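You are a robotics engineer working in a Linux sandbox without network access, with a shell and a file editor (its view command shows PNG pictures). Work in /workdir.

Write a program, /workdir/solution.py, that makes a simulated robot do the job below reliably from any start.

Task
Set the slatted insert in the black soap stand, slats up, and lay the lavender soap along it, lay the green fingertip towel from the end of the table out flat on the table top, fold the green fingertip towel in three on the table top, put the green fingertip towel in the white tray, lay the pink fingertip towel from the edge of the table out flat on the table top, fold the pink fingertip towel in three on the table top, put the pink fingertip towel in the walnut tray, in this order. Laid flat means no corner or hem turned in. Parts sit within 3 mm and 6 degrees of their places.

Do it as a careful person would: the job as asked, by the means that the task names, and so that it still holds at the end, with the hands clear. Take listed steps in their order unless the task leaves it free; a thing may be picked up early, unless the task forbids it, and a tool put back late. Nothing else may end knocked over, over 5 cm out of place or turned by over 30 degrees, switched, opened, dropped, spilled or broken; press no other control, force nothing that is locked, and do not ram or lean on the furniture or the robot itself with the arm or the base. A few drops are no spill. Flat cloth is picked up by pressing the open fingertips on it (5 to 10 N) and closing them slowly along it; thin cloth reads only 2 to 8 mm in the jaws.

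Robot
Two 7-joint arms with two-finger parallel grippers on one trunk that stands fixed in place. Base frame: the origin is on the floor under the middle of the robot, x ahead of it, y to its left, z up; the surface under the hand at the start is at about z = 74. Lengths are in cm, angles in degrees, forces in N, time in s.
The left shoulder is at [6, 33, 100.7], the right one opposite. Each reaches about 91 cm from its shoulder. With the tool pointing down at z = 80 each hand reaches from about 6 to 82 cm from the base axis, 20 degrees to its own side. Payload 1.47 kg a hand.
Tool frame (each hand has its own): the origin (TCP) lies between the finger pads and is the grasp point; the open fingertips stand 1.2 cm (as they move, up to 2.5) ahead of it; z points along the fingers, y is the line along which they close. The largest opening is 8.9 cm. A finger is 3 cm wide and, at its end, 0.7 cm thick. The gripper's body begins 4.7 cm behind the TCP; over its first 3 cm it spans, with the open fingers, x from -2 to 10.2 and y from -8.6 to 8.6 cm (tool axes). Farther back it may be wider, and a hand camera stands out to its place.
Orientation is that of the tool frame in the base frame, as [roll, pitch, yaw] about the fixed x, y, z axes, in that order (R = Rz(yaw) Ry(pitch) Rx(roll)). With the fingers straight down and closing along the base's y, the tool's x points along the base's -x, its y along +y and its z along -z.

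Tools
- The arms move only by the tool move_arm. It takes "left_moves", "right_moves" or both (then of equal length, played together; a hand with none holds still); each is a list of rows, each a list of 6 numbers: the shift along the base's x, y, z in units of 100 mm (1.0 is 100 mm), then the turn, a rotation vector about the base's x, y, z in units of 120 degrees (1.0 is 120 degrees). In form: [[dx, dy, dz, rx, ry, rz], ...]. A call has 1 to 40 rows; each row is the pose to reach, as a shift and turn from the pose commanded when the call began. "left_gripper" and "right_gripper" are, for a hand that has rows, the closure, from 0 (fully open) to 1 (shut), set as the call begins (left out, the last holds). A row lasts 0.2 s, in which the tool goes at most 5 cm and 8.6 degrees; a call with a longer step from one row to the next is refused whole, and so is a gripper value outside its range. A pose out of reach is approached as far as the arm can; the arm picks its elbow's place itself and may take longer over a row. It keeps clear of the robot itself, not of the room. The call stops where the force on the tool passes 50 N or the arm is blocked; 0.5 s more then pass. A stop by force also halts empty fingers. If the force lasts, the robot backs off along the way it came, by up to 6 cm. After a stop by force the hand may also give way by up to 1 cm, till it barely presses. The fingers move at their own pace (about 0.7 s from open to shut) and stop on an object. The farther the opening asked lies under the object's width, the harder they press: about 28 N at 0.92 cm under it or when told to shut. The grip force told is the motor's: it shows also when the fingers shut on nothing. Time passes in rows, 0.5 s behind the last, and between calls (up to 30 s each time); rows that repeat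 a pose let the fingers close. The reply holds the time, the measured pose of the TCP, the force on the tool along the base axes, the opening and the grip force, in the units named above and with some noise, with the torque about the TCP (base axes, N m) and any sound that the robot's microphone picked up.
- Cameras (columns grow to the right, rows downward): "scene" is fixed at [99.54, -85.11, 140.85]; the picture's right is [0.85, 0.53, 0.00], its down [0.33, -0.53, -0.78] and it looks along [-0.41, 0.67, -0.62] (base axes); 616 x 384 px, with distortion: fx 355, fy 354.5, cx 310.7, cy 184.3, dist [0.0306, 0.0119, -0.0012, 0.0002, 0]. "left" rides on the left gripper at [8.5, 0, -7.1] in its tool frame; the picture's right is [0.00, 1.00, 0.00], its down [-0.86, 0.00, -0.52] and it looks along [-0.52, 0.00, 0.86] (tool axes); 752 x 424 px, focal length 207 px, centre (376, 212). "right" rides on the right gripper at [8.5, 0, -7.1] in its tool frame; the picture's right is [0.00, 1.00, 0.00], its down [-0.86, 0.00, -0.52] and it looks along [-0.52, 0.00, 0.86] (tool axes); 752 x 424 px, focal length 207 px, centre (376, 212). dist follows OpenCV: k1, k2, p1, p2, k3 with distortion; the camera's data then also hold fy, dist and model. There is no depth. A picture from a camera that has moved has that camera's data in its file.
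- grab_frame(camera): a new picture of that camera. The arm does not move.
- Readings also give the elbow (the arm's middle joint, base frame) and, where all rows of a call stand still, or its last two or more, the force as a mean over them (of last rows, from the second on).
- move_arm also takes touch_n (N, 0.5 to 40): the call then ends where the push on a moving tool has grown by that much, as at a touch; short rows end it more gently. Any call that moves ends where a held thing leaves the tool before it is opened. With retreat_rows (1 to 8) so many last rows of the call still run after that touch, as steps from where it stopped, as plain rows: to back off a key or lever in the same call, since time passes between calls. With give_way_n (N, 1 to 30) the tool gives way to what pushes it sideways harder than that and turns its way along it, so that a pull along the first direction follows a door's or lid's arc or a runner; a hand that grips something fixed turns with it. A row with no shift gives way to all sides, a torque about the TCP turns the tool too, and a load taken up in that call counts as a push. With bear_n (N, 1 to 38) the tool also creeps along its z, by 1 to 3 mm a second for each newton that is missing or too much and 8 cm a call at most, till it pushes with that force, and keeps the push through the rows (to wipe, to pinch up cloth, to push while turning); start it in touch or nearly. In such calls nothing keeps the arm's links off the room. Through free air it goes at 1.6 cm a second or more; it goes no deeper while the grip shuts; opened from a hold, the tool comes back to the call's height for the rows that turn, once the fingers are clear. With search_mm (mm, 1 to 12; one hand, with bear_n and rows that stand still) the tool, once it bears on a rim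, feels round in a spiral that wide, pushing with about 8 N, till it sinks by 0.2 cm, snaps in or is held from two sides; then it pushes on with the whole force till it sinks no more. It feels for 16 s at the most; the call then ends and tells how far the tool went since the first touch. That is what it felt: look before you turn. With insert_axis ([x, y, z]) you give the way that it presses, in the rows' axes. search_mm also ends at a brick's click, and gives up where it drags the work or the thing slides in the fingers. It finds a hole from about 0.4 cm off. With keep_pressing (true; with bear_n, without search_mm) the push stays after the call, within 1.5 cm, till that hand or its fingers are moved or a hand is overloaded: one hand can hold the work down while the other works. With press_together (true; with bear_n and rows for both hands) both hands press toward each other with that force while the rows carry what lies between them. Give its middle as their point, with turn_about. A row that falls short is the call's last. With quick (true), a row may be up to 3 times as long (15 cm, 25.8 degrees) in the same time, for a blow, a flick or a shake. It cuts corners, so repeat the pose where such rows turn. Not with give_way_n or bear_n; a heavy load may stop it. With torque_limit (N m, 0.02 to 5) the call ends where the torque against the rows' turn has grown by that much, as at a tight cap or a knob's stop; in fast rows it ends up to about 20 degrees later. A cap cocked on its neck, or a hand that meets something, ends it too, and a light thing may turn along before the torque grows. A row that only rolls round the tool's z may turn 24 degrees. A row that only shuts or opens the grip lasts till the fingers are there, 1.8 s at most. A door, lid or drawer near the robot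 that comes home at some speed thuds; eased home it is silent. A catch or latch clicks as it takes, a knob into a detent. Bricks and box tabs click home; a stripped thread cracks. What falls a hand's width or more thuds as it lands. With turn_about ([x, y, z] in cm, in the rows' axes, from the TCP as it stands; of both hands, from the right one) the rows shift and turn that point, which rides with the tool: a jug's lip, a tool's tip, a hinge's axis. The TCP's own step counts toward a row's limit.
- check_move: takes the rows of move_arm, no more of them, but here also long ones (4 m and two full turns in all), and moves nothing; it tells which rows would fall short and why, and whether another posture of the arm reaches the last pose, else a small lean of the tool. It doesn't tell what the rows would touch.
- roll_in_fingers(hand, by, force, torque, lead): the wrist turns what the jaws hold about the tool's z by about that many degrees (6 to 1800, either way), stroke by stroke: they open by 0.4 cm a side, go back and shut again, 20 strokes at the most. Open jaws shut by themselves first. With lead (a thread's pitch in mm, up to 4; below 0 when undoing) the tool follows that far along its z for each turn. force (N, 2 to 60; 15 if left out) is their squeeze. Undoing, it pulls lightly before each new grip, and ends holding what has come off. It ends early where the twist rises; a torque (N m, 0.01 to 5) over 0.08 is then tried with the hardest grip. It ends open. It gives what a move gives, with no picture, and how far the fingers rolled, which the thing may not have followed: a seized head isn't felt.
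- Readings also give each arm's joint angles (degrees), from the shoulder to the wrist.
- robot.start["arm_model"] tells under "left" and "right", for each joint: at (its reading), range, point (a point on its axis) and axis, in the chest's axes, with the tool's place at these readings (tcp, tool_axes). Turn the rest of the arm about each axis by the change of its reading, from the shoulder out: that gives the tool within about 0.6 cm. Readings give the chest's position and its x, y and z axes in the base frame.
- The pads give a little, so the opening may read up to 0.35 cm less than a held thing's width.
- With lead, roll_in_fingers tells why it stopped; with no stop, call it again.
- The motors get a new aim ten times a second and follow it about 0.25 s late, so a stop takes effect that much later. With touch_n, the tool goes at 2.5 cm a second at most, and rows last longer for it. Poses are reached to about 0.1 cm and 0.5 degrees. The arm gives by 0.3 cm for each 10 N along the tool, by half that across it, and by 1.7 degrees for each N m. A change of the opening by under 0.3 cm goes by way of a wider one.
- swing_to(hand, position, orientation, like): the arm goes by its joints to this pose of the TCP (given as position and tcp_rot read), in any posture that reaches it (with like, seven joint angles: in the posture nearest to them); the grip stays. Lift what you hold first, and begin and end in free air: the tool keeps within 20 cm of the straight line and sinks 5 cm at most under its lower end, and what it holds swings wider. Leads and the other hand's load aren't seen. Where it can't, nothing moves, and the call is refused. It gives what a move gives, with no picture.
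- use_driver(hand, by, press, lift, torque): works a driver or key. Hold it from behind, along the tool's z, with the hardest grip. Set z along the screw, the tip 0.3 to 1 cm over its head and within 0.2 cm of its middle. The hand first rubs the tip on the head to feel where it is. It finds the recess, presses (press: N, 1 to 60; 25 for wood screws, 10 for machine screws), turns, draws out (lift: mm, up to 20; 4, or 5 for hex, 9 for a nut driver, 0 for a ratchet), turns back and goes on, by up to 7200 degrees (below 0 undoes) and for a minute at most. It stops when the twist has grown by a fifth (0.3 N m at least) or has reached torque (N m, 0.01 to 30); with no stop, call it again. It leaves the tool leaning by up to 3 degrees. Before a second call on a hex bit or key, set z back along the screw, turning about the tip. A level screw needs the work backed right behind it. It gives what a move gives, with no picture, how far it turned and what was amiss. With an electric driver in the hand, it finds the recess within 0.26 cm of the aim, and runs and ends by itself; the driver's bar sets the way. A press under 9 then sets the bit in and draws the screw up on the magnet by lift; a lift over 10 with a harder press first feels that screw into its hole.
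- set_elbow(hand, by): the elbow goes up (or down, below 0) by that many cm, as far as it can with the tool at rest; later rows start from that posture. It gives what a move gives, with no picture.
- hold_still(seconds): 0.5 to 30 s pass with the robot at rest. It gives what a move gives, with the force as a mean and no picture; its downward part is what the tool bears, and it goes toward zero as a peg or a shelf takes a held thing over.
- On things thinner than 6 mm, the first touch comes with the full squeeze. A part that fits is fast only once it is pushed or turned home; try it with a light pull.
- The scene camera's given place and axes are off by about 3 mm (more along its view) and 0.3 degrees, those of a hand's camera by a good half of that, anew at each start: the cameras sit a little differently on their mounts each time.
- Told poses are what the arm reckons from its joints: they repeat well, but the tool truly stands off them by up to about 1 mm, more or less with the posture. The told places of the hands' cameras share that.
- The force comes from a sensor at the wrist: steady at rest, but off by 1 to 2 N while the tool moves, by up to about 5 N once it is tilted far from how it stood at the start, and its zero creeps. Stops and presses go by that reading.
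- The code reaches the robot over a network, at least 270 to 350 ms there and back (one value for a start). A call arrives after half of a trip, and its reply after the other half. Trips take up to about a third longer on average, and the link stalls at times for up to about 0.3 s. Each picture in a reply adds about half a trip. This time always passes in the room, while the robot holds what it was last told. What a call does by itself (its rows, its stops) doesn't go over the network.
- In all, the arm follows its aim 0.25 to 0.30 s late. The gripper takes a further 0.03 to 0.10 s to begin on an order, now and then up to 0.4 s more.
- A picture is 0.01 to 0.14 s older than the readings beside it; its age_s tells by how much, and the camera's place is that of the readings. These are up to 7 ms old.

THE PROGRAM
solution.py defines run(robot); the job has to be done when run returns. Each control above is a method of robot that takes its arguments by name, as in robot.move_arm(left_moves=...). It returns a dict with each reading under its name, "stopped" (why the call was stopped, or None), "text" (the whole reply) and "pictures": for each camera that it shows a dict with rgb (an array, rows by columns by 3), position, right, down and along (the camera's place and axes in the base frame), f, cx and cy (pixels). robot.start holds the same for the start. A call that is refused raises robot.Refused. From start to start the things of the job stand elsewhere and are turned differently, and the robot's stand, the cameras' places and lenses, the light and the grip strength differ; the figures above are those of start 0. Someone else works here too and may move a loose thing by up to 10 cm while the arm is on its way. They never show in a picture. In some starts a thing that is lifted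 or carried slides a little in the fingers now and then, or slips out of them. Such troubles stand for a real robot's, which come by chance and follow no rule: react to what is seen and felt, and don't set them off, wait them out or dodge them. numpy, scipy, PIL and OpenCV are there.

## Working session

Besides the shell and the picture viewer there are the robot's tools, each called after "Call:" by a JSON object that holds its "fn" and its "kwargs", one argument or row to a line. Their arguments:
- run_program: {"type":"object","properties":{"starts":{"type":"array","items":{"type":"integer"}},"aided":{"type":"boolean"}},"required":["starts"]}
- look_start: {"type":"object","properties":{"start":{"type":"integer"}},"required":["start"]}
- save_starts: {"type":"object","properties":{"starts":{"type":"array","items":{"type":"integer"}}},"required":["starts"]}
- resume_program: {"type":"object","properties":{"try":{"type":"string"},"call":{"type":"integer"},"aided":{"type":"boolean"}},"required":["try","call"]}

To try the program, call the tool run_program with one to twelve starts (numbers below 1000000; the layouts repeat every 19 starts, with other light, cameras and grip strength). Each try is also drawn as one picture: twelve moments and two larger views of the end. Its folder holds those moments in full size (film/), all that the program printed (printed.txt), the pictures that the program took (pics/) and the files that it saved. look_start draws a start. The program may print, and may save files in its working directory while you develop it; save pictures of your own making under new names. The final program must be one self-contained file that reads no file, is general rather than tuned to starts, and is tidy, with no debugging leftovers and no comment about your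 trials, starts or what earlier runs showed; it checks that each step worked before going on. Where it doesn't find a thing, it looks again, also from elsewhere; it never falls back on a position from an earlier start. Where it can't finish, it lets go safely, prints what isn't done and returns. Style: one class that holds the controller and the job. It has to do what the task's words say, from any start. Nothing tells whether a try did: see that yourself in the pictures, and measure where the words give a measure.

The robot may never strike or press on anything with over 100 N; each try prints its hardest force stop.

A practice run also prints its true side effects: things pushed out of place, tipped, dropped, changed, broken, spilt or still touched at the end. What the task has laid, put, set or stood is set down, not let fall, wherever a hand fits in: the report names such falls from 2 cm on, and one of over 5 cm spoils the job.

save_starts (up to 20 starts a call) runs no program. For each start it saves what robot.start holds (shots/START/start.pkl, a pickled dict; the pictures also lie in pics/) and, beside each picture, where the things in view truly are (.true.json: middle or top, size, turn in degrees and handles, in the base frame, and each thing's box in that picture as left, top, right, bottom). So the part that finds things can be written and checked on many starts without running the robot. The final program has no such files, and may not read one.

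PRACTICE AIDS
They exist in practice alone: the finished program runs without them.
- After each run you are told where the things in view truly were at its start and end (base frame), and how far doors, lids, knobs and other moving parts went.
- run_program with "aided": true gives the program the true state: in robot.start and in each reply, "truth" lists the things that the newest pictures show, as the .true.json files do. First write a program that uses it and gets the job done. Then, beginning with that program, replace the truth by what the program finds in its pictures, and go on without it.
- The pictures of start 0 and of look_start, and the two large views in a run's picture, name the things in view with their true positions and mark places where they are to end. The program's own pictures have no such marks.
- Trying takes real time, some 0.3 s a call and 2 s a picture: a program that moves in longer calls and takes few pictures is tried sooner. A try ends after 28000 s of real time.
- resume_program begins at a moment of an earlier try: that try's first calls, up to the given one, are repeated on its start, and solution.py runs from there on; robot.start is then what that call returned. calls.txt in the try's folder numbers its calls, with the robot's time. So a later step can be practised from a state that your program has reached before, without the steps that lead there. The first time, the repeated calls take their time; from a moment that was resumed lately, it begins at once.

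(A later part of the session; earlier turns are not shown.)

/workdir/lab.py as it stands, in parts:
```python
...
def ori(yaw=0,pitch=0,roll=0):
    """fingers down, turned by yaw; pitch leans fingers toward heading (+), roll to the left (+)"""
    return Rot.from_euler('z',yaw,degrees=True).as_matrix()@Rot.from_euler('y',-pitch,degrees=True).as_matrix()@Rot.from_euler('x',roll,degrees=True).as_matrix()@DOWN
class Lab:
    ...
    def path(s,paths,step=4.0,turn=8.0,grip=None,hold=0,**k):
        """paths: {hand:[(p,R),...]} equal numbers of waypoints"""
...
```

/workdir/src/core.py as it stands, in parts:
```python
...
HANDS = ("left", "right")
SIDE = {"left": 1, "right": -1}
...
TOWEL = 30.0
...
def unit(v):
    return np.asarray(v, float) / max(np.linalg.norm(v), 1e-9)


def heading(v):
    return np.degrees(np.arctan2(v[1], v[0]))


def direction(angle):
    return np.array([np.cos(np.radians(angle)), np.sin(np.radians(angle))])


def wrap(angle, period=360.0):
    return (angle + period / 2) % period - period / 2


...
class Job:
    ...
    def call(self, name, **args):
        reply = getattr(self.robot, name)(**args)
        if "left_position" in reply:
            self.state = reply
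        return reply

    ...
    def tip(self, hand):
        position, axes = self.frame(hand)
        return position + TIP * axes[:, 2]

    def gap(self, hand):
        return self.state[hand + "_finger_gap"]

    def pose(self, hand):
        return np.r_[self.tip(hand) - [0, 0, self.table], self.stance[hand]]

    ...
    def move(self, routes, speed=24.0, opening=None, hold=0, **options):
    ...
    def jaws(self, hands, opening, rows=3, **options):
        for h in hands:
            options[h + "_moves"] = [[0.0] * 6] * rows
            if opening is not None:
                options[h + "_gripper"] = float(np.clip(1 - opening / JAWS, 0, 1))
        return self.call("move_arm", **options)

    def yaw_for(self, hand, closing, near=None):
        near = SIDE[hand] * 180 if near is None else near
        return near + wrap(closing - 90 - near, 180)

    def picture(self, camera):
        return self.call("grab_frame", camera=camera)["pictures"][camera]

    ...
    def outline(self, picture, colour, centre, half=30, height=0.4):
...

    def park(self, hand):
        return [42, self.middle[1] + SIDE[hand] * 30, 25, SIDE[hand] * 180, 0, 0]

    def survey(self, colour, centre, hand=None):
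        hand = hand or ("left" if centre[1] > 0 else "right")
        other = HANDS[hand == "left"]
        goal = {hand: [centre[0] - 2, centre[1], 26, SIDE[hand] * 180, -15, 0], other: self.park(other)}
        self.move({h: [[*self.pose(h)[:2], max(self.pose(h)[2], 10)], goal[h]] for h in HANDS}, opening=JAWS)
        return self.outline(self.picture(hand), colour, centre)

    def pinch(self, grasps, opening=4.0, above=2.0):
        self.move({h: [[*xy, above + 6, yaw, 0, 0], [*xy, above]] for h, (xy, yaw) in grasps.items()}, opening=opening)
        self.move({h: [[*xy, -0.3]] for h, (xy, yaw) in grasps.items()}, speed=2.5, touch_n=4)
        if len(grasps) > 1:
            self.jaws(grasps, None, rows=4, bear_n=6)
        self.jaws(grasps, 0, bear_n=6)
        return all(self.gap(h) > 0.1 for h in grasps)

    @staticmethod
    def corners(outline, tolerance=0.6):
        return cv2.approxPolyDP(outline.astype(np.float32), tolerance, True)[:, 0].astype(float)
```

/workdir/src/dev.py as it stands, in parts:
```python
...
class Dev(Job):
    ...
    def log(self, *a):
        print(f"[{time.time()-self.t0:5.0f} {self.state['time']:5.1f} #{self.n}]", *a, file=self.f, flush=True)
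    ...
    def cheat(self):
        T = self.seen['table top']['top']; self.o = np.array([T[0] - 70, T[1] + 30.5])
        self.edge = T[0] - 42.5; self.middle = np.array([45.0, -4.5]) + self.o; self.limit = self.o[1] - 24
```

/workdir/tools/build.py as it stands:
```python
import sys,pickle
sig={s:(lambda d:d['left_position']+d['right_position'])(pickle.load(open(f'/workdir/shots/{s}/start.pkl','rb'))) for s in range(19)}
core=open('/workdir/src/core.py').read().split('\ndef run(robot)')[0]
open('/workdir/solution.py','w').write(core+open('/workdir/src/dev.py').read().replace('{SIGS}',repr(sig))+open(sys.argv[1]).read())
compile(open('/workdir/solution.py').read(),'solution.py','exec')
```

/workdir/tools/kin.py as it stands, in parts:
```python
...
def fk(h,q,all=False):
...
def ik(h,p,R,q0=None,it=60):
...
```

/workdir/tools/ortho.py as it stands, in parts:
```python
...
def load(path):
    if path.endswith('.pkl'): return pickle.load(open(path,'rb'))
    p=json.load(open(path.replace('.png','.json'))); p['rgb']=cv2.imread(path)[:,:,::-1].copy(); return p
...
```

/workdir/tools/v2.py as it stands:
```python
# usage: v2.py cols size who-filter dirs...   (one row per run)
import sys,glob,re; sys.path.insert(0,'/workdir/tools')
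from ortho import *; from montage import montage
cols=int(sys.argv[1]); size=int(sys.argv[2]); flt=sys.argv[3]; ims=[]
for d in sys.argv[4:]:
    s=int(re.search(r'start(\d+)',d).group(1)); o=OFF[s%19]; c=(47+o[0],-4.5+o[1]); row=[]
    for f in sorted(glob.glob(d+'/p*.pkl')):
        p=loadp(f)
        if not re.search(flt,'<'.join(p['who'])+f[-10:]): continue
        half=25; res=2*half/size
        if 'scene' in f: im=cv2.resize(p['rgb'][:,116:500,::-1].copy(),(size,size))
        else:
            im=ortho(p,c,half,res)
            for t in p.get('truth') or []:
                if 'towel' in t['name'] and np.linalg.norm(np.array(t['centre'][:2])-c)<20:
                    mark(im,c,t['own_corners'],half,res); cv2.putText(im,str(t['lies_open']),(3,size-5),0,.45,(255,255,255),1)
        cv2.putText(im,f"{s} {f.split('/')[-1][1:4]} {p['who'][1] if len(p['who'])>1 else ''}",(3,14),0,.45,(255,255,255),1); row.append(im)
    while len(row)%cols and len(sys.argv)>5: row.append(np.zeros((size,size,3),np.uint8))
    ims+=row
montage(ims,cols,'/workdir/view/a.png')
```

View /workdir/view/a.png

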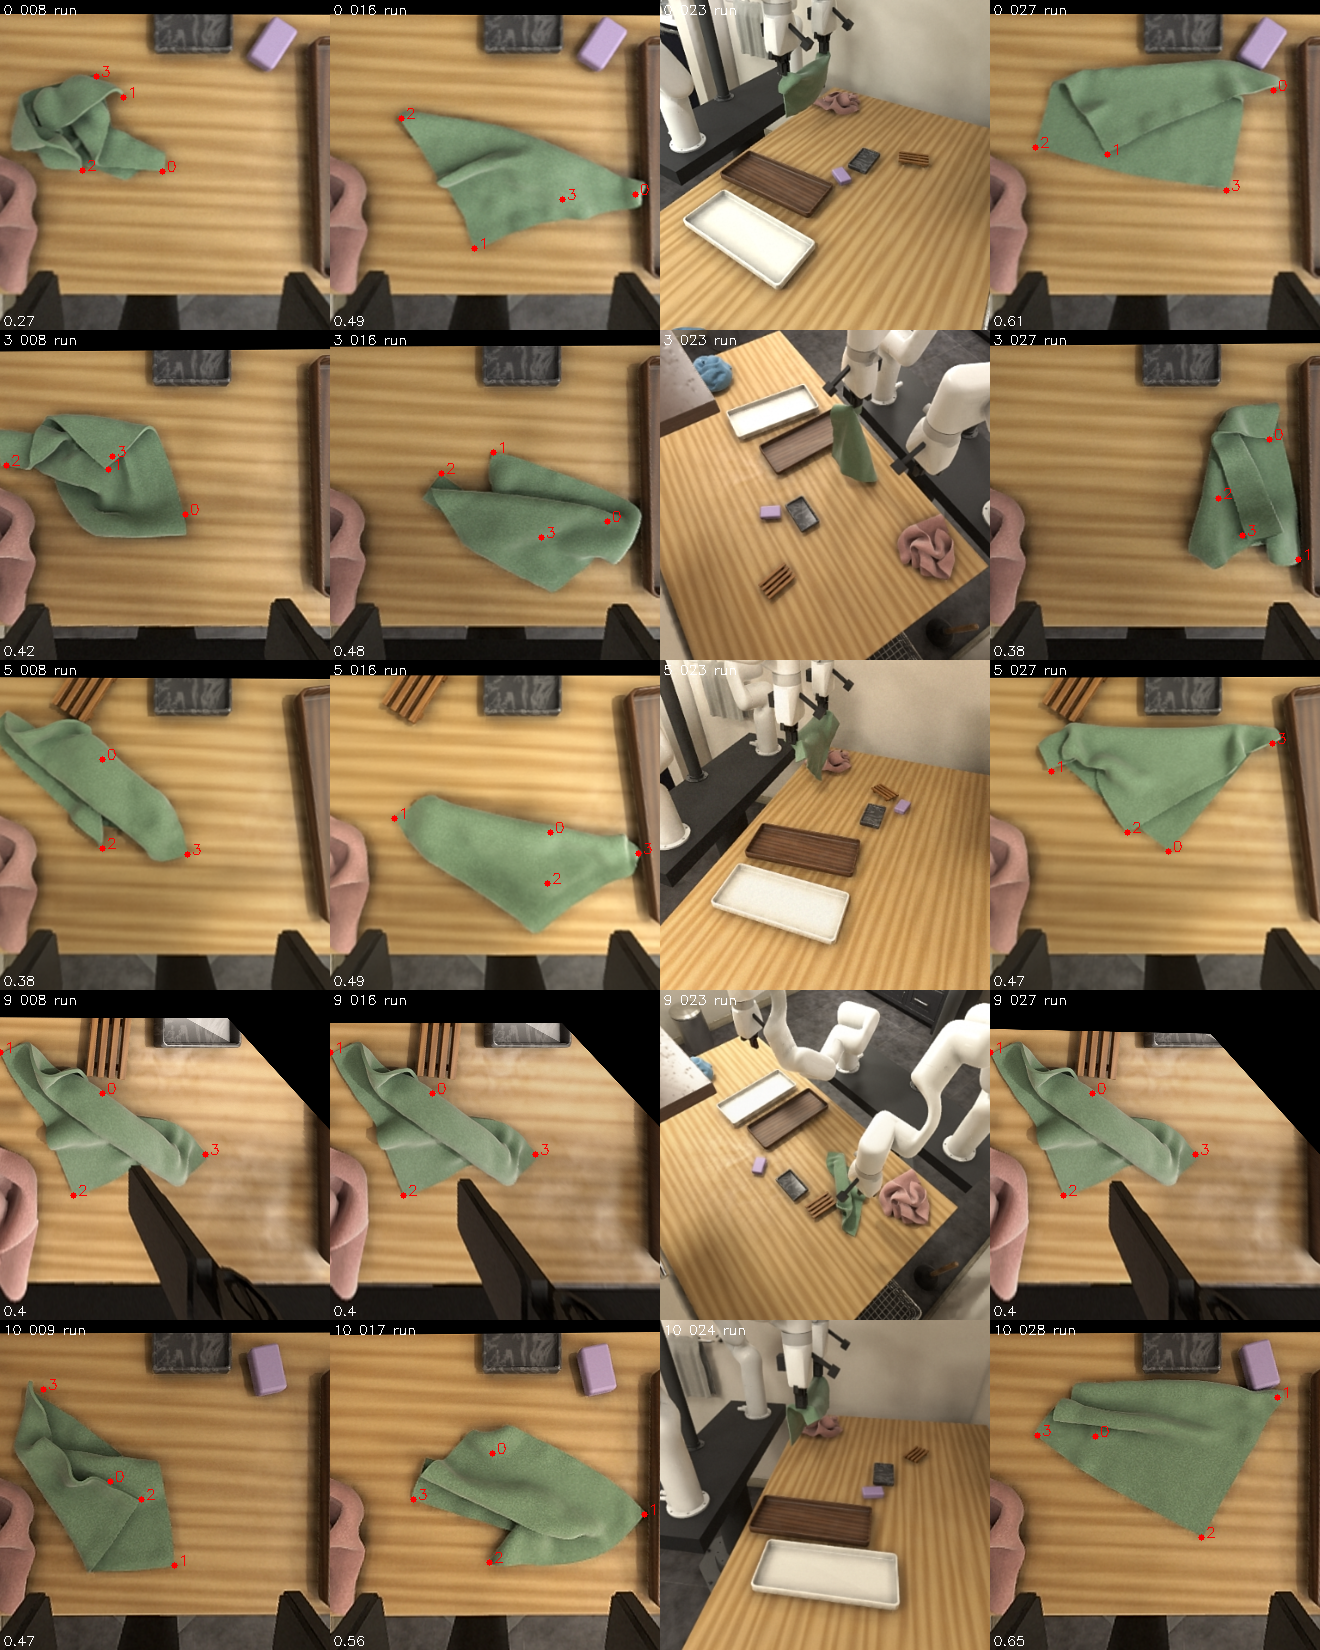

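```bash
cd /workdir; head -9 runs/006_start9/log.txt | cut -c1-330; echo; sed -n 17,26p runs/006_start3/log.txt | cut -c1-200; echo; head -5 runs/006_start14/log.txt | cut -c1-250; for s in 0 3 5 10; do grep -h "approached" runs/006_start$s/log.txt | cut -c1-300; done; python3 - <<'E'
import pickle,glob
for f in ['runs/006_start9/p008_left.pkl','runs/006_start0/p008_right.pkl','runs/006_start0/p023_scene.pkl']:
    s=pickle.load(open(f,'rb'))['state']
    for h in ['left','right']: print(h,s[h+'_position'],s[h+'_tcp_rot'],s[h+'_joint angles'],s[h+'_elbow'])
E
```

```text
[    4   4.0 #1] run<<module> 22 L[50.5, 29.1, 23.3] F[0.0, -0.3, -0.1] g8.87 R[46.5, -45.8, 25.8] F[-0.1, -0.2, 0.2] g8.87 right hand out of reach, approached as far as the arm can: row 10 (row 10: joint 7 at its end (1 is at the shoulder); short by 1.6 cm and 8.0 degrees)
[    8   8.1 #2] pinch<run 15 L[62.6, 29.4, 4.5] F[0.2, -0.1, 0.0] g4.99 
[   14  10.5 #3] pinch<run 10 L[62.7, 29.5, 2.0] F[-0.2, -0.2, 2.7] g4.99 stopped in row 8 (left hand): the force on the tool changed by as much as was asked; the commanded pose now lies on the row's line, as far along as the tool got
[   23  13.6 #4] pinch<run 3 L[62.7, 29.5, 1.5] F[-1.3, -0.2, 5.5] g0.99 
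[   53  22.1 #5] run<<module> 38 L[55.0, 23.4, 2.0] F[-2.1, -1.2, 5.9] g0.96 
[   65  25.2 #6] run<<module> 3 L[55.0, 23.4, 2.1] F[-0.4, 0.3, 1.1] g6.03 
[   69  26.7 #7] survey<run 15 L[54.0, 22.1, 10.8] F[-0.3, 0.0, 0.2] g8.87 R[46.4, -45.7, 25.7] F[-0.2, 0.2, 0.2] g8.87 right hand out of reach, approached as far as the arm can: row 3 (row 3: joint 7 at its end (1 is at the shoulder); short by 1.6 cm and 8.0 degrees)
[   70  26.7 #8] pic left survey<run<<module> [([[56.3, 15.0, 74.8], [62.5, 30.6, 74.5], [40.9, 19.3, 74.3], [47.1, -0.7, 74.5]], 0.4)]
[   72  28.7 #9] run<<module> 14 L[53.1, 23.0, 11.8] F[0.0, -0.2, 0.1] g8.87 R[46.4, -45.8, 25.7] F[0.0, 0.0, 0.1] g8.87 right hand out of reach, approached as far as the arm can: row 1 (row 1: joint 7 at its end (1 is at the shoulder); short by 3.6 cm and 8.0 degrees)

[  146  52.2 #16] tip [41.79999924 11.19999981] nb [39.          8.10000038] H [ 33.3 -19. ]
[  151  56.0 #17] pinch<run 7 L[38.9, 5.8, 1.9] F[0.1, -0.1, -0.2] g3.96 R[34.1, -15.6, 2.1] F[0.0, 0.0, -0.1] g3.96 
[  157  57.8 #18] pinch<run 5 L[39.1, 5.8, 1.1] F[0.2, 0.2, 2.5] g3.96 R[34.0, -15.6, 0.9] F[0.4, -0.3, 0.1] g3.96 stopped in row 5 (left hand): the force on the tool changed by as much as was asked; 
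[  163  59.5 #19] pinch<run 4 L[39.1, 5.8, 0.9] F[-0.1, 0.4, 5.8] g3.96 R[34.1, -15.5, 0.5] F[-1.5, 0.3, 5.0] g4.0 
[  190  65.7 #20] pinch<run 3 L[39.1, 5.7, 0.9] F[-1.1, -0.1, 6.0] g0.4 R[34.3, -15.5, 0.6] F[-0.7, -1.6, 7.0] g0.44 
[  198  68.2 #21] two<run 8 L[35.9, 11.0, 28.7] F[0.1, -0.2, -0.4] g0.36 R[35.8, -10.0, 28.7] F[0.1, -0.5, -0.7] g0.36 
[  204  70.7 #22] two<run 20 L[35.9, 14.2, 28.9] F[0.1, 0.0, 0.1] g0.0 R[35.9, -13.2, 28.8] F[-0.2, -0.3, -0.9] g0.36 stopped in row 9 (left hand): the held thing left the tool; the commanded pose is 
[  204  70.7 #22] width 26.998677894666375
[  206  70.7 #23] pic scene two<run<<module> [([[36.3, -15.7, 97.1], [41.8, -16.4, 77.5], [35.0, -2.0, 74.3], [36.2, -17.3, 83.7]], 0.2)]
[  218  75.9 #24] two<run 19 L[52.5, 14.0, 1.2] F[0.2, -0.3, -0.2] g0.0 R[52.6, -12.9, 1.3] F[-0.4, 0.3, 4.1] g0.36 

[    3   3.2 #1] run<<module> 22 L[48.3, 38.1, 22.8] F[0.1, 0.0, 0.0] g8.88 R[44.2, -12.8, 27.0] F[0.0, -0.1, 0.1] g8.88 left hand out of reach, approached as far as the arm can: row 8 (row 8: joint 7 at its end (1 is at the shoulder); short by 0.3 c
[    4   5.1 #2] pinch<run 17 L[48.3, 38.1, 22.7] F[-0.2, 0.1, -0.1] g5.0 left hand out of reach, approached as far as the arm can: row 1 (row 1: joint 7 at its end (1 is at the shoulder); short by 0.8 cm and 6.0 degrees)
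[    6   6.1 #3] pinch<run 40 L[48.3, 38.1, 22.7] F[0.1, 0.1, 0.1] g5.0 left hand out of reach, approached as far as the arm can: row 1 (row 1: joint 7 at its end (1 is at the shoulder); short by 0.2 cm and 6.0 degrees)
[    8   8.0 #4] pinch<run 3 L[48.2, 38.2, 21.9] F[-0.1, 0.1, 0.1] g0.0 
[    9   9.1 #5] run<<module> 39 L[48.2, 38.2, 22.0] F[0.0, 0.0, 0.0] g0.0 left hand out of reach, approached as far as the arm can: row 1 (row 1: joint 7 at its end (1 is at the shoulder); short by 1.9 cm and 6.0 degrees)
left [53.97, 22.05, 87.22] [-179.6, -0.7, 0.0] [72.3, 21.9, -63.2, 119.8, 24.4, 51.9, -4.5] [14.5, 21.9, 127.01]
right [46.42, -45.73, 102.17] [-179.8, 0.1, 106.1] [22.0, 107.2, -150.9, 109.9, 88.8, 152.3, 175.4] [34.21, -24.4, 96.38]
left [41.84, 25.39, 101.01] [-178.9, -0.2, 0.4] [27.8, -22.1, -13.1, 131.0, -6.3, 70.7, 18.2] [0.99, 37.02, 129.8]
right [42.34, -4.48, 102.33] [179.9, -15.0, -0.2] [-108.7, 12.9, 153.5, 123.1, -19.2, 59.1, 53.6] [7.62, -35.6, 130.31]
left [40.93, 6.91, 105.06] [179.8, 0.0, -0.2] [37.0, -8.6, -0.3, 112.6, 0.1, 75.9, 36.5] [6.71, 32.51, 130.5]
right [40.82, -15.74, 105.3] [-179.8, -0.1, -0.1] [-102.0, 25.5, 137.9, 120.3, -17.0, 79.4, 42.0] [7.49, -42.59, 128.81]
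```

```bash
cd /workdir; python3 - <<'E'
import pickle,glob
for s in range(19):
    d=pickle.load(open(f'shots/{s}/start.pkl','rb'))
    print(s,*[ (h[0],[int(v) for v in d[h+'_joint angles']],[int(v) for v in d[h+'_elbow']]) for h in ['left','right']])
import sys; sys.path.insert(0,'tools')
from kin import *
for h,q0 in [('left',[20,0,0,110,0,70,10]),('right',[20,0,0,110,0,70,10]),('right',[-100,25,138,120,-17,79,42])]:
    print(h,np.round(fk(h,q0)[0],1),np.round(Rot.from_matrix(fk(h,q0)[1]).as_euler('xyz',degrees=True)),np.round(fk(h,q0,True)[2][3],1))
    for p in [[42,25,101],[42,33,105],[45,28,103]]:
        p=np.array(p)*[1,1 if h=='left' else -1,1]
        q,e=ik(h,p,ori(180),q0); print('  ',p,np.round(q),round(e,2),np.round(fk(h,q,True)[2][3],1))
E
```

```text
0 ('l', [36, -24, -15, 121, -6, 81, -156], [0, 38, 129]) ('r', [-55, 40, 84, 97, -40, 80, -144], [21, -45, 122])
1 ('l', [94, -26, -70, 119, -26, 71, -144], [11, 43, 127]) ('r', [92, -30, -66, 117, -28, 76, -143], [11, -45, 127])
2 ('l', [35, -13, -23, 127, -6, 65, -164], [5, 35, 130]) ('r', [28, 0, 4, 115, 0, 65, -147], [10, -30, 130])
3 ('l', [58, -37, -32, 123, -19, 89, -148], [0, 46, 126]) ('r', [26, -4, 4, 109, 0, 74, -149], [8, -31, 130])
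4 ('l', [75, -23, -57, 117, -20, 75, -155], [7, 42, 128]) ('r', [83, -19, -50, 119, -15, 73, -141], [9, -39, 129])
5 ('l', [34, -29, -16, 124, -7, 83, -158], [-1, 39, 128]) ('r', [46, -15, -8, 116, -2, 79, -141], [4, -35, 130])
6 ('l', [81, -44, -46, 126, -30, 87, -134], [7, 51, 124]) ('r', [-11, 8, -25, 101, 3, 70, 141], [14, -37, 128])
7 ('l', [82, -40, -47, 124, -28, 85, -135], [7, 49, 125]) ('r', [26, -3, 5, 108, 0, 75, -148], [8, -31, 130])
8 ('l', [-70, 26, 84, 106, -27, 72, -158], [15, 43, 126]) ('r', [35, -9, 4, 107, 0, 82, -140], [6, -32, 130])
9 ('l', [83, -34, -62, 126, -31, 73, -145], [8, 48, 126]) ('r', [-4, 8, -30, 98, 4, 74, 144], [14, -36, 128])
10 ('l', [94, -26, -70, 120, -26, 71, -145], [11, 43, 127]) ('r', [84, -24, -49, 114, -18, 82, -139], [9, -42, 128])
11 ('l', [-39, -27, 24, 122, 11, 83, 160], [0, 25, 128]) ('r', [38, -6, 3, 108, 0, 77, -137], [7, -31, 130])
12 ('l', [82, -43, -45, 122, -29, 90, -134], [7, 50, 124]) ('r', [27, -2, 5, 106, 0, 76, -147], [9, -30, 130])
13 ('l', [43, -17, -7, 116, -2, 81, -142], [3, 36, 130]) ('r', [113, -42, -88, 97, -42, 85, -150], [18, -49, 122])
14 ('l', [-62, -24, 47, 130, 19, 67, 154], [5, 23, 128]) ('r', [26, -3, 5, 108, 0, 75, -148], [8, -31, 130])
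15 ('l', [34, -28, -16, 125, -7, 82, -158], [-1, 39, 128]) ('r', [-32, 7, -3, 100, 0, 72, 143], [13, -38, 129])
16 ('l', [87, -31, -63, 121, -28, 75, -145], [9, 46, 127]) ('r', [-13, 8, -30, 95, 4, 77, 135], [13, -37, 129])
17 ('l', [52, -36, -29, 124, -16, 88, -151], [0, 45, 126]) ('r', [16, 12, -55, 100, 11, 72, 138], [16, -34, 128])
18 ('l', [5, 6, 26, 107, -3, 66, -147], [13, 29, 129]) ('r', [59, -35, -42, 121, -23, 86, -155], [2, -46, 126])
left [ 50.8  16.7 100.9] [180.  -0. -10.] [ 10.9  31.2 130. ]
   [ 42  25 101] [ 16. -21.  -3. 131.  -1.  70.  14.] 0.0 [  0.7  34.9 129.9]
   [ 42  33 105] [ 11. -24.  -9. 126.  -4.  77.   4.] 0.0 [ -0.7  35.2 129.6]
   [ 45  28 103] [ 14. -17.  -6. 124.  -2.  73.   9.] 0.01 [  2.9  34.3 130.3]
right [ 50.8 -16.7 100.9] [-180.    0.   10.] [ 10.9 -31.2 130. ]
   [ 42 -25 101] [ 16. -21.  -3. 131.  -1.  70.  14.] 0.0 [  0.7 -34.9 129.9]
   [ 42 -33 105] [ 11. -24.  -9. 126.  -4.  77.   4.] 0.0 [ -0.7 -35.2 129.6]
   [ 45 -28 103] [ 14. -17.  -6. 124.  -2.  73.   9.] 0.01 [  2.8 -34.3 130.3]
right [ 40.4 -14.3 105.4] [-180.   -1.    2.] [  7.9 -42.3 128.9]
   [ 42 -25 101] [-108.   34.  132.  129.  -25.   76.   36.] 0.0 [  5.5 -47.1 126.9]
   [ 42 -33 105] [-113.   41.  131.  124.  -30.   87.   29.] 0.0 [  3.2 -50.  125. ]
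   [ 45 -28 103] [-107.   31.  127.  122.  -25.   79.   30.] 0.02 [  6.3 -46.1 127.4]
```

```bash
cd /workdir; python3 - <<'E'
s=open('src/core.py').read()
s=s[:s.index('    def park(self, hand):')]
s+='''    def park(self, hand):
        return [42, self.middle[1] + SIDE[hand] * 30, 25, SIDE[hand] * 180, 0, 0]

    def take_posture(self):
        for h in HANDS:
            x, y = 44.0, SIDE[h] * 22.0
            self.call("swing_to", hand=h, position=[x, y, 104.0], orientation=[180.0, 0.0, 0.0], like=[16, -18, 0, 125, 0, 73, 16])
            self.stance[h] = np.array([SIDE[h] * 180.0, 0.0, 0.0])

    def survey(self, colour, centre, hand=None):
        hand = hand or ("left" if centre[1] > 0 else "right")
        other = HANDS[hand == "left"]
        goal = {hand: [centre[0] + 1, centre[1], 26, SIDE[hand] * 180, -15, 0], other: self.park(other)}
        self.move({h: [[*self.pose(h)[:2], max(self.pose(h)[2], 9)], goal[h]] for h in HANDS})
        return self.resample(self.outline(self.picture(hand), colour, centre))

    def pinch(self, grasps, opening=3.5, above=2.0):
        routes = {h: [[*xy, above + 6, yaw, 0, 0], [*xy, above]] for h, (xy, yaw) in grasps.items()}
        self.move({h: routes.get(h, [self.park(h)] * 2) for h in HANDS}, opening=opening)
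        self.move({h: [[*xy, -0.3]] for h, (xy, yaw) in grasps.items()}, speed=2.5, touch_n=4)
        if len(grasps) > 1:
            self.jaws(grasps, None, rows=4, bear_n=6)
        self.jaws(grasps, 0, bear_n=6)
        return all(self.gap(h) > 0.1 for h in grasps)

    @staticmethod
    def resample(outline, spacing=0.25):
        ring = ndimage.gaussian_filter1d(outline, 2, axis=0, mode="wrap")
        if np.sum(ring[:, 0] * np.roll(ring[:, 1], -1) - ring[:, 1] * np.roll(ring[:, 0], -1)) < 0:
            ring = ring[::-1]
        ring = np.vstack([ring, ring[:1]])
        run = np.r_[0, np.cumsum(np.linalg.norm(np.diff(ring, axis=0), axis=1))]
        at = np.arange(0, run[-1], spacing)
        return np.stack([np.interp(at, run, ring[:, k]) for k in range(2)], -1)

    @staticmethod
    def angles(ring, reach=16):
        ahead, behind = np.roll(ring, -reach, 0) - np.roll(ring, -2, 0), np.roll(ring, reach, 0) - np.roll(ring, 2, 0)
        return (heading(behind.T) - heading(ahead.T)) % 360

    def corners(self, ring):
        angle = self.angles(ring)
        ahead, behind = np.roll(ring, -10, 0) - ring, np.roll(ring, 10, 0) - ring
        sharp = (heading(behind.T) - heading(ahead.T)) % 360
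        return [k for k in np.flatnonzero(sharp == ndimage.minimum_filter1d(sharp, 21, mode="wrap")) if angle[k] < 140]

    @staticmethod
    def arc(ring, first, last):
        return ring[np.arange(first, last + 1 + (len(ring) if last < first else 0)) % len(ring)]

    @staticmethod
    def bulge(arc):
        along = unit(arc[-1] - arc[0])
        return np.abs((arc - arc[0]) @ [-along[1], along[0]]).max()

    def whole_edges(self, ring):
        angle, found = self.angles(ring), []
        corners = self.corners(ring)
        for a in corners:
            for b in corners:
                length = np.linalg.norm(ring[a] - ring[b])
                if TOWEL - 5 < length < TOWEL + 1.5:
                    fault = (abs(length - TOWEL + 0.4) / 2.5 + self.bulge(self.arc(ring, a, b)) / 1.5
                             + (abs(angle[a] - 90) + abs(angle[b] - 90)) / 20)
                    if fault < 3.5:
                        found.append((fault, ring[a], ring[b]))
        return sorted(found, key=lambda edge: edge[0])

    @staticmethod
    def box(ring):
        centre, size, angle = cv2.minAreaRect(ring.astype(np.float32))
        if abs(wrap(angle, 180)) > 45:
            size = size[::-1]
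        return np.array(centre), np.array(size), wrap(angle, 90)

    def unevenness(self, ring):
        centre, size, angle = self.box(ring)
        u, v = direction(angle), direction(angle + 90)
        points = [centre + a * size[0] / 2 * u + b * size[1] / 2 * v for a in (-1, 1) for b in (-1, 1)]
        missing = [np.linalg.norm(ring - p, axis=1).min() for p in points]
        return size, np.array(missing), cv2.contourArea(ring.astype(np.float32)) / TOWEL ** 2

    def is_flat(self, ring):
        size, missing, area = self.unevenness(ring)
        return size.min() > TOWEL - 1 and size.max() < TOWEL + 2 and missing.max() < 1.6 and area > 0.96

    def tip_from(self, ring, held):
        k = int(np.argmax(np.linalg.norm(ring - held, axis=1)))
        return k, unit(ring[k] - self.arc(ring, (k - 20) % len(ring), (k + 20) % len(ring)).mean(0))

    def hem_from(self, ring, k, longest):
        runs = []
        for way in (1, -1):
            arc = ring[(k + way * np.arange(int(longest / 0.25))) % len(ring)]
            runs.append(next((arc[:n] for n in range(24, len(arc)) if self.bulge(arc[4:n]) > 1.2), arc))
        return max(runs, key=len)

    def trail(self, hand, xy, closing, length, opening=3.5, above=2.0):
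        side, m = SIDE[hand], self.middle
        if not self.pinch({hand: (xy, self.yaw_for(hand, closing))}, opening, above):
            self.jaws([hand], 5)
            return None
        top = length + 3
        self.move({hand: [[*(xy + m) / 2, 0.7 * top], [m[0], m[1] - side * 17, top, side * 180], [m[0], m[1] - side * 14, length - 3],
                          [m[0], m[1] - side * 4, length - 7], [m[0], m[1] + side * 16, 3]]}, speed=20)
        self.jaws([hand], 6)
        return self.tip(hand)[:2]

    def lift_pair(self, x, height, yaw, widest):
        y = self.middle[1]
        half = min(np.linalg.norm((self.tip("left") - self.tip("right"))[:2]) / 2 - 0.3, widest / 2)
        self.move({h: [[*self.pose(h)[:2], 9], [x, y + SIDE[h] * half, height, SIDE[h] * yaw]] for h in HANDS}, speed=18)
        self.move({h: [[x, y + SIDE[h] * widest / 2, height]] for h in HANDS}, speed=2.5, touch_n=2)
        return (self.tip("left")[1] - self.tip("right")[1]) / 2 - 0.15

    def spread(self, a, b):
        a, b = (a, b) if a[1] > b[1] else (b, a)
        if not self.pinch({h: (p, self.yaw_for(h, heading(a - b))) for h, p in zip(HANDS, (a, b))}):
            self.jaws(HANDS, 5)
            return None
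        half = self.lift_pair(self.edge + 27, 29, 180, 38)
        self.move({h: [[self.edge + x, self.middle[1] + SIDE[h] * half, z] for x, z in ((27, 25), (20, 20), (6, 6), (6, 2))] for h in HANDS}, speed=16)
        self.jaws(HANDS, 5)
        return np.array([self.edge - 100, self.middle[1]])

    def pinch_edge(self, a, b, forward):
        along = unit(b - a)
        outward = np.array([along[1], -along[0]])
        points = [b - 2.3 * along - 2.0 * outward, a + 2.3 * along - 2.0 * outward]
        if forward @ outward < 0:
            points.reverse()
        return self.pinch({h: (p, self.yaw_for(h, heading(forward), SIDE[h] * 270 + heading(forward))) for h, p in zip(HANDS, points)})

    def lay_by_edge(self, a, b):
        outward = direction(heading(b - a) - 90)
        forward = outward if outward[0] > -0.2 else -outward
        if not self.pinch_edge(a, b, forward):
            self.jaws(HANDS, 5)
            return None
        half = self.lift_pair(self.edge + 3, 31, 270, 26.5)
        way = ((1, 29), (2, 25.5), (9, 23.5), (25, 6), (29.5, 1.2))
        self.move({h: [[self.edge + x, self.middle[1] + SIDE[h] * half, z] for x, z in way] for h in HANDS}, speed=16)
        self.jaws(HANDS, 4)
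        self.move({h: [[self.edge + 32, self.middle[1] + SIDE[h] * half, 1.2], [self.edge + 33, self.middle[1] + SIDE[h] * half, 5]] for h in HANDS}, speed=10)
        return np.array([self.edge + 100, self.middle[1]])

    def flatten(self, colour, heap):
        ring = self.survey(colour, heap)
        stage, held = 0, None
        for _ in range(9):
            edges = self.whole_edges(ring)
            self.log("stage", stage, "edges", [round(e[0], 2) for e in edges], self.unevenness(ring))
            if self.is_flat(ring):
                return ring
            if edges and stage > 0:
                held, stage = self.lay_by_edge(*edges[0][1:]), 3
            elif stage == 0 or held is None:
                k, outward = self.tip_from(ring, ring.mean(0) + [5, 5])
                held, stage = self.trail("left", ring[k] - 3.5 * outward, heading(outward), 33, 4.5, 4.0), 1
            elif stage == 1:
                k, outward = self.tip_from(ring, held)
                held, stage = self.trail("right", ring[k] - 3 * outward, heading(outward), 36), 2
            else:
                k, outward = self.tip_from(ring, held)
                hem = self.hem_from(ring, k, 13 if stage == 2 else 30)
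                a, b = (ring[self.tip_from(ring, ring[k])[0]] if stage == 2 else ring[k]), hem[-1]
                inward = [unit(ring[np.linalg.norm(ring - p, axis=1) < 7].mean(0) - p + 0.1 * (ring.mean(0) - p)) for p in (a, b)]
                held, stage = self.spread(a + 3 * inward[0], b + 2.5 * inward[1]), 3
            ring = self.survey(colour, self.middle)

    def fold_edge(self, a, b, flap):
        inward = direction(heading(b - a) + 90)
        if not self.pinch_edge(a, b, inward if inward[0] > 0 else -inward):
            self.jaws(HANDS, 5)
            return
        start = {h: self.tip(h)[:2] for h in HANDS}
        free = flap - 3.75
        way = ((0.3, 0.6), (1.0, 0.9), (1.6, 0.65))
        self.move({h: [[*(start[h] + u * free * inward), 0.5 + z * free] for u, z in way] + [[*(start[h] + (2 * free - 0.5) * inward), 1.8]] for h in HANDS}, speed=8)
        self.picture("left")
        self.jaws(HANDS, 4)
        self.picture("left")
        self.move({h: [[*(start[h] + (2 * free + 4) * inward), 1.8], [*(start[h] + (2 * free + 6) * inward), 5]] for h in HANDS}, speed=8)

    def fold(self, colour, ring):
        for sign in (1, -1):
            centre, size, angle = self.box(ring)
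            u, v = sign * direction(angle), sign * direction(angle + 90)
            self.fold_edge(centre + size[0] / 2 * u - size[1] / 2 * v, centre + size[0] / 2 * u + size[1] / 2 * v, 10)
            ring = self.survey(colour, self.middle)
            self.log("folded", self.box(ring), self.unevenness(ring))
'''
open('src/core.py','w').write(s)
E
cat > exp/e5.py <<'E'

def run(robot):
    J = Dev(robot); J.cheat()
    J.take_posture()
    ring = J.flatten('green', np.array([60, 22]) + J.o)
    if ring is not None: J.fold('green', ring)
E
python3 tools/build.py exp/e5.py
```

```text
(no output)
```

Call:
{"fn": "run_program", "kwargs": {
  "starts": [0,3,5,9,14,15,17,10],
  "aided": true
}}

```text
start 0: the program ran to its end; ended at 267 s after 99 calls; force stops 0; side effects: none; picture: runs/007_start0/film.png
truly, at the start (base frame, cm): slatted insert middle [81.0, 1.1, 74.8], turned 19.0 degrees; lavender soap middle [64.5, -19.9, 75.1], turned -33.0 degrees; fingertip towel middle [63.7, 25.4, 76.5], its own corners [[68.5, 24.6, 74.3], [63.5, 16.5, 74.3], [56.8, 17.4, 74.3], [71.7, 29.7, 74.3]], 23% lying open; table top top [70.0, -30.5, 74.0], turned -90.0 degrees; tray white top [54.7, -52.9, 74.6], turned -2.0 degrees; fingertip towel middle [40.0, 23.2, 76.0], its own corners [[43.3, 30.8, 74.3], [49.0, 22.9, 74.3], [28.0, 18.2, 74.3], [41.1, 28.5, 76.7]], 34% lying open; tray walnut top [48.0, -33.2, 74.6], turned 2.0 degrees; walnut tray middle [48.0, -33.2, 75.3], turned 2.0 degrees; soap stand middle [67.0, -8.5, 74.9], turned -90.0 degrees; white tray middle [54.7, -52.9, 75.3], turned -2.0 degrees
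truly, at the end (base frame, cm): slatted insert middle [81.0, 1.1, 74.8], turned 19.0 degrees; lavender soap middle [65.0, -20.2, 75.1], turned -36.0 degrees; fingertip towel middle [45.0, -4.2, 74.3], its own corners [[30.1, -17.7, 74.3], [59.9, -17.5, 74.4], [59.8, 9.0, 74.3], [30.3, 9.2, 74.4]], 100% lying open; table top top [70.0, -30.5, 74.0], turned -90.0 degrees; tray white top [54.7, -52.9, 74.6], turned -2.0 degrees; fingertip towel middle [40.0, 23.2, 76.0], its own corners [[43.3, 30.8, 74.3], [49.1, 22.5, 74.3], [28.0, 18.2, 74.3], [41.1, 28.5, 76.8]], 34% lying open; tray walnut top [48.0, -33.2, 74.6], turned 2.0 degrees; soap stand middle [67.0, -8.5, 74.9], turned -90.0 degrees; walnut tray middle [48.0, -33.2, 75.3], turned 2.0 degrees

start 3: the program ran to its end; ended at 215 s after 85 calls; force stops 0; side effects: none; picture: runs/007_start3/film.png
truly, at the start (base frame, cm): slatted insert middle [79.4, 11.5, 74.8], turned 10.0 degrees; lavender soap middle [70.8, -9.5, 75.1], turned 151.0 degrees; fingertip towel middle [58.7, 30.4, 76.5], its own corners [[63.5, 29.6, 74.3], [58.5, 21.5, 74.3], [51.8, 22.4, 74.3], [66.7, 34.7, 74.3]], 23% lying open; table top top [65.0, -25.5, 74.0], turned -90.0 degrees; tray white top [49.1, -48.5, 74.6], turned -5.0 degrees; fingertip towel middle [35.0, 28.2, 76.0], its own corners [[38.3, 35.8, 74.3], [44.0, 27.9, 74.3], [23.0, 23.2, 74.3], [36.1, 33.5, 76.7]], 34% lying open; tray walnut top [44.9, -28.6, 74.6], turned 1.0 degrees; soap stand middle [62.0, -3.5, 74.9], turned -90.0 degrees; walnut tray middle [44.9, -28.6, 75.3], turned 1.0 degrees
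truly, at the end (base frame, cm): slatted insert middle [79.4, 11.5, 74.8], turned 10.0 degrees; lavender soap middle [70.8, -9.5, 75.1], turned 151.0 degrees; fingertip towel middle [44.7, 0.4, 74.4], its own corners [[32.2, 15.2, 74.3], [31.6, -14.2, 74.9], [57.7, -14.2, 74.3], [56.7, 15.5, 74.9]], 98% lying open; table top top [65.0, -25.5, 74.0], turned -90.0 degrees; tray white top [49.1, -48.5, 74.6], turned -5.0 degrees; fingertip towel middle [35.0, 28.2, 76.0], its own corners [[38.3, 35.8, 74.3], [44.0, 27.8, 74.3], [23.0, 23.2, 74.3], [36.1, 33.5, 76.7]], 34% lying open; tray walnut top [44.9, -28.6, 74.6], turned 1.0 degrees; walnut tray middle [44.9, -28.6, 75.3], turned 1.0 degrees; white tray middle [49.1, -48.5, 75.3], turned -5.0 degrees; soap stand middle [62.0, -3.5, 74.9], turned -90.0 degrees

start 5: the program ran to its end; ended at 262 s after 99 calls; force stops 0; side effects: none; picture: runs/007_start5/film.png
truly, at the start (base frame, cm): slatted insert middle [61.6, 18.2, 74.8], turned -45.0 degrees; lavender soap middle [76.0, 10.2, 75.1], turned 77.0 degrees; fingertip towel middle [63.7, 35.3, 76.5], its own corners [[68.6, 34.5, 74.3], [63.5, 26.4, 74.3], [56.8, 27.4, 74.3], [71.7, 39.6, 74.3]], 23% lying open; table top top [70.0, -20.5, 74.0], turned -90.0 degrees; tray white top [52.7, -42.6, 74.6], turned 3.0 degrees; fingertip towel middle [40.0, 33.2, 76.0], its own corners [[43.3, 40.8, 74.3], [49.0, 32.9, 74.3], [28.0, 28.2, 74.3], [41.1, 38.4, 76.7]], 34% lying open; tray walnut top [50.4, -22.9, 74.6], turned 7.0 degrees; walnut tray middle [50.4, -22.9, 75.3], turned 7.0 degrees; soap stand middle [67.0, 1.5, 74.9], turned -90.0 degrees
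truly, at the end (base frame, cm): slatted insert middle [65.7, 16.5, 74.8], turned -80.0 degrees; lavender soap middle [76.0, 10.2, 75.1], turned 77.0 degrees; fingertip towel middle [52.2, 5.5, 74.7], its own corners [[42.4, -9.1, 74.3], [42.2, 20.0, 74.3], [59.5, 19.3, 76.0], [64.5, -8.6, 76.5]], 86% lying open; table top top [70.0, -20.5, 74.0], turned -90.0 degrees; tray white top [52.7, -42.6, 74.6], turned 3.0 degrees; fingertip towel middle [40.0, 33.2, 76.0], its own corners [[43.3, 40.8, 74.3], [49.0, 32.7, 74.3], [28.0, 28.2, 74.3], [41.1, 38.4, 76.8]], 34% lying open; tray walnut top [50.4, -22.9, 74.6], turned 7.0 degrees; walnut tray middle [50.4, -22.9, 75.3], turned 7.0 degrees; white tray middle [52.7, -42.6, 75.3], turned 3.0 degrees; soap stand middle [67.0, 1.5, 74.9], turned -90.0 degrees

start 9: the program ran to its end; ended at 178 s after 66 calls; force stops 0; side effects: none; picture: runs/007_start9/film.png
truly, at the start (base frame, cm): slatted insert middle [63.8, 15.3, 74.8], turned -13.0 degrees; lavender soap middle [71.7, -13.3, 75.1], turned 40.0 degrees; fingertip towel middle [63.7, 35.3, 76.5], its own corners [[68.6, 34.5, 74.3], [63.5, 26.4, 74.3], [56.8, 27.4, 74.3], [71.7, 39.6, 74.3]], 23% lying open; table top top [70.0, -20.5, 74.0], turned -90.0 degrees; tray white top [51.9, -44.0, 74.6], turned 1.0 degrees; fingertip towel middle [40.0, 33.2, 76.0], its own corners [[43.3, 40.8, 74.3], [49.0, 32.9, 74.3], [28.0, 28.2, 74.3], [41.1, 38.4, 76.7]], 34% lying open; tray walnut top [48.5, -25.0, 74.6], turned 0.0 degrees; white tray middle [51.9, -44.0, 75.3], turned 1.0 degrees; blue pyjama top middle [67.4, -75.0, 76.9], its own corners (two of the hem, then the upper outer ends) [[72.2, -77.0, 74.2], [65.6,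 -76.4, 74.1], [58.8, -77.0, 74.1], [73.9, -71.2, 74.1]], the middle of its top edge [61.9, -73.5, 76.2], 20% lying open; soap stand middle [67.0, 1.5, 74.9], turned -90.0 degrees
truly, at the end (base frame, cm): slatted insert middle [63.8, 15.3, 74.8], turned -13.0 degrees; lavender soap middle [71.7, -13.3, 75.1], turned 40.0 degrees; fingertip towel middle [44.9, 12.7, 75.8], its own corners [[50.4, 17.2, 79.0], [47.7, 25.4, 75.8], [35.1, 4.8, 75.6], [48.1, -1.4, 74.5]], 37% lying open; table top top [70.0, -20.5, 74.0], turned -90.0 degrees; tray white top [51.9, -44.0, 74.6], turned 1.0 degrees; fingertip towel middle [40.0, 33.2, 76.0], its own corners [[43.3, 40.8, 74.3], [49.1, 32.4, 74.3], [28.0, 28.2, 74.3], [41.1, 38.4, 76.8]], 34% lying open; tray walnut top [48.5, -25.0, 74.6], turned 0.0 degrees; walnut tray middle [48.5, -25.0, 75.3], turned 0.0 degrees; white tray middle [51.9, -44.0, 75.3], turned 1.0 degrees; soap stand middle [67.0, 1.5, 74.9], turned -90.0 degrees

start 14: the program ran to its end; ended at 224 s after 85 calls; force stops 0; side effects: none; picture: runs/007_start14/film.png
truly, at the start (base frame, cm): slatted insert middle [67.2, 23.1, 74.8], turned -61.0 degrees; lavender soap middle [71.4, -10.4, 75.1], turned 173.0 degrees; fingertip towel middle [63.7, 40.4, 76.5], its own corners [[68.5, 39.6, 74.3], [63.5, 31.5, 74.3], [56.8, 32.4, 74.3], [71.7, 44.7, 74.3]], 23% lying open; table top top [70.0, -15.5, 74.0], turned -90.0 degrees; tray white top [51.9, -36.3, 74.6], turned -9.0 degrees; fingertip towel middle [40.0, 38.2, 76.0], its own corners [[43.3, 45.8, 74.3], [49.0, 37.9, 74.3], [28.0, 33.2, 74.3], [41.1, 43.5, 76.7]], 34% lying open; tray walnut top [47.8, -16.2, 74.6], turned -5.0 degrees; walnut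 tray middle [47.8, -16.2, 75.3], turned -5.0 degrees; soap stand middle [67.0, 6.5, 74.9], turned -90.0 degrees; white tray middle [51.9, -36.3, 75.3], turned -9.0 degrees
truly, at the end (base frame, cm): slatted insert middle [67.2, 23.1, 74.8], turned -61.0 degrees; lavender soap middle [71.4, -10.4, 75.1], turned 173.0 degrees; fingertip towel middle [46.4, 10.2, 75.1], its own corners [[45.8, 9.1, 74.3], [45.5, -8.3, 74.3], [35.9, 13.7, 75.2], [44.1, 28.1, 74.5]], 57% lying open; table top top [70.0, -15.5, 74.0], turned -90.0 degrees; tray white top [51.9, -36.3, 74.6], turned -9.0 degrees; fingertip towel middle [40.0, 38.2, 76.0], its own corners [[43.3, 45.8, 74.3], [49.0, 37.9, 74.3], [28.0, 33.2, 74.3], [41.1, 43.5, 76.8]], 34% lying open; tray walnut top [47.5, -17.7, 74.6], turned 0.0 degrees; walnut tray middle [47.5, -17.7, 75.3], turned 0.0 degrees; white tray middle [51.9, -36.3, 75.3], turned -9.0 degrees; soap stand middle [67.0, 6.5, 74.9], turned -90.0 degrees

start 15: the program ran to its end; ended at 205 s after 82 calls; force stops 0; side effects: none; picture: runs/007_start15/film.png
truly, at the start (base frame, cm): slatted insert middle [63.4, 13.5, 74.8], turned -68.0 degrees; lavender soap middle [68.7, -17.7, 75.1], turned 124.0 degrees; fingertip towel middle [58.7, 30.3, 76.5], its own corners [[63.6, 29.6, 74.3], [58.5, 21.5, 74.3], [52.2, 22.2, 74.3], [66.7, 34.7, 74.3]], 23% lying open; table top top [65.0, -25.5, 74.0], turned -90.0 degrees; tray white top [47.1, -48.4, 74.6], turned -7.0 degrees; fingertip towel middle [39.6, 26.9, 75.9], its own corners [[41.7, 34.3, 74.3], [49.5, 26.9, 74.3], [27.8, 21.8, 74.3], [39.1, 32.7, 77.1]], 39% lying open; tray walnut top [42.8, -26.1, 74.6], turned 10.0 degrees; white tray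 middle [47.1, -48.4, 75.3], turned -7.0 degrees; blue pyjama top middle [62.4, -79.9, 76.9], its own corners (two of the hem, then the upper outer ends) [[67.2, -81.9, 74.2], [60.7, -81.4, 74.1], [53.9, -82.0, 74.1], [68.9, -76.2, 74.1]], the middle of its top edge [56.9, -78.5, 76.2], 20% lying open
truly, at the end (base frame, cm): slatted insert middle [63.4, 13.5, 74.8], turned -68.0 degrees; lavender soap middle [68.7, -17.7, 75.1], turned 124.0 degrees; fingertip towel middle [41.2, 10.2, 76.8], its own corners [[43.8, 1.7, 74.3], [36.5, 1.3, 76.3], [41.3, 12.4, 76.3], [46.2, 7.3, 75.9]], 38% lying open; table top top [65.0, -25.5, 74.0], turned -90.0 degrees; tray white top [47.1, -48.4, 74.6], turned -7.0 degrees; fingertip towel middle [38.2, 7.5, 75.3], its own corners [[52.0, 8.7, 74.3], [51.9, 10.6, 74.3], [34.9, 8.3, 74.3], [37.4, 10.6, 75.6]], 32% lying open; tray walnut top [42.8, -26.1, 74.6], turned 10.0 degrees; walnut tray middle [42.8, -26.1, 75.3], turned 10.0 degrees; white tray middle [47.1, -48.4, 75.3], turned -7.0 degrees; soap stand middle [62.0, -3.5, 74.9], turned -90.0 degrees

start 17: the program ran to its end; ended at 197 s after 75 calls; force stops 0; side effects: none; picture: runs/007_start17/film.png
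truly, at the start (base frame, cm): slatted insert middle [65.1, -9.0, 74.8], turned -174.0 degrees; lavender soap middle [77.4, -13.0, 75.1], turned -122.0 degrees; fingertip towel middle [63.7, 35.3, 76.5], its own corners [[68.6, 34.5, 74.3], [63.5, 26.4, 74.3], [56.8, 27.4, 74.3], [71.7, 39.6, 74.3]], 23% lying open; table top top [70.0, -20.5, 74.0], turned -90.0 degrees; tray white top [48.8, -41.3, 74.6], turned -2.0 degrees; fingertip towel middle [44.9, 37.7, 75.8], its own corners [[48.1, 45.1, 74.3], [54.6, 35.6, 74.3], [32.9, 35.0, 74.3], [46.5, 42.2, 75.8]], 36% lying open; tray walnut top [50.8, -23.0, 74.6], turned 3.0 degrees; blue pyjama top middle [67.4, -75.0, 76.9], its own corners (two of the hem, then the upper outer ends) [[72.2, -77.0, 74.2], [65.6, -76.4, 74.1], [58.8, -77.0, 74.1], [73.9, -71.2, 74.1]], the middle of its top edge [61.9, -73.5, 76.2], 20% lying open; white tray middle [48.8, -41.3, 75.3], turned -2.0 degrees
truly, at the end (base frame, cm): slatted insert middle [67.3, -9.5, 74.8], turned 179.0 degrees; lavender soap middle [77.4, -13.0, 75.1], turned -122.0 degrees; fingertip towel middle [49.0, 5.2, 74.8], its own corners [[36.4, -9.7, 74.6], [37.1, 19.9, 74.9], [58.8, 20.0, 76.0], [62.3, -8.4, 74.5]], 88% lying open; table top top [70.0, -20.5, 74.0], turned -90.0 degrees; tray white top [48.8, -41.3, 74.6], turned -2.0 degrees; fingertip towel middle [48.3, 22.2, 75.2], its own corners [[33.7, 20.2, 74.3], [50.1, 14.5, 74.3], [50.4, 17.9, 77.4], [33.3, 23.7, 74.3]], 38% lying open; tray walnut top [50.9, -23.2, 74.6], turned 3.0 degrees; walnut tray middle [50.9, -23.2, 75.3], turned 3.0 degrees; white tray middle [48.8, -41.3, 75.3], turned -2.0 degrees; soap stand middle [67.0, 1.5, 74.9], turned -90.0 degrees

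start 10: the program ran to its end; ended at 277 s after 99 calls; force stops 0; side effects: none; picture: runs/007_start10/film.png
truly, at the start (base frame, cm): slatted insert middle [79.4, 6.1, 74.8], turned -123.0 degrees; lavender soap middle [63.7, -19.5, 75.1], turned 12.0 degrees; fingertip towel middle [63.7, 25.4, 76.5], its own corners [[68.5, 24.6, 74.3], [63.5, 16.5, 74.3], [56.8, 17.4, 74.3], [71.7, 29.7, 74.3]], 23% lying open; table top top [70.0, -30.5, 74.0], turned -90.0 degrees; tray white top [53.6, -52.1, 74.6], turned 0.0 degrees; fingertip towel middle [40.0, 23.2, 76.0], its own corners [[43.3, 30.8, 74.3], [49.0, 22.9, 74.3], [28.0, 18.2, 74.3], [41.1, 28.5, 76.7]], 34% lying open; tray walnut top [46.4, -34.8, 74.6], turned -1.0 degrees; walnut tray middle [46.4, -34.8, 75.3], turned -1.0 degrees; soap stand middle [67.0, -8.5, 74.9], turned -90.0 degrees
truly, at the end (base frame, cm): slatted insert middle [79.4, 6.1, 74.8], turned -123.0 degrees; lavender soap middle [63.7, -19.5, 75.1], turned 12.0 degrees; fingertip towel middle [44.8, -4.7, 74.3], its own corners [[30.1, -18.3, 74.3], [59.7, -17.9, 74.4], [59.7, 8.4, 74.3], [30.1, 8.6, 74.5]], 99% lying open; table top top [70.0, -30.5, 74.0], turned -90.0 degrees; tray white top [53.6, -52.1, 74.6], turned 0.0 degrees; fingertip towel middle [40.0, 23.2, 76.0], its own corners [[43.3, 30.8, 74.3], [49.1, 22.4, 74.3], [28.0, 18.2, 74.3], [41.1, 28.5, 76.8]], 34% lying open; tray walnut top [46.4, -34.8, 74.6], turned -1.0 degrees; soap stand middle [67.0, -8.5, 74.9], turned -90.0 degrees; walnut tray middle [46.4, -34.8, 75.3], turned -1.0 degrees
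```

```bash
cd /workdir; python3 tools/v2.py 10 196 survey runs/007_start{0,3,5,9,14,15,17,10}
```

```text
(no output)
```

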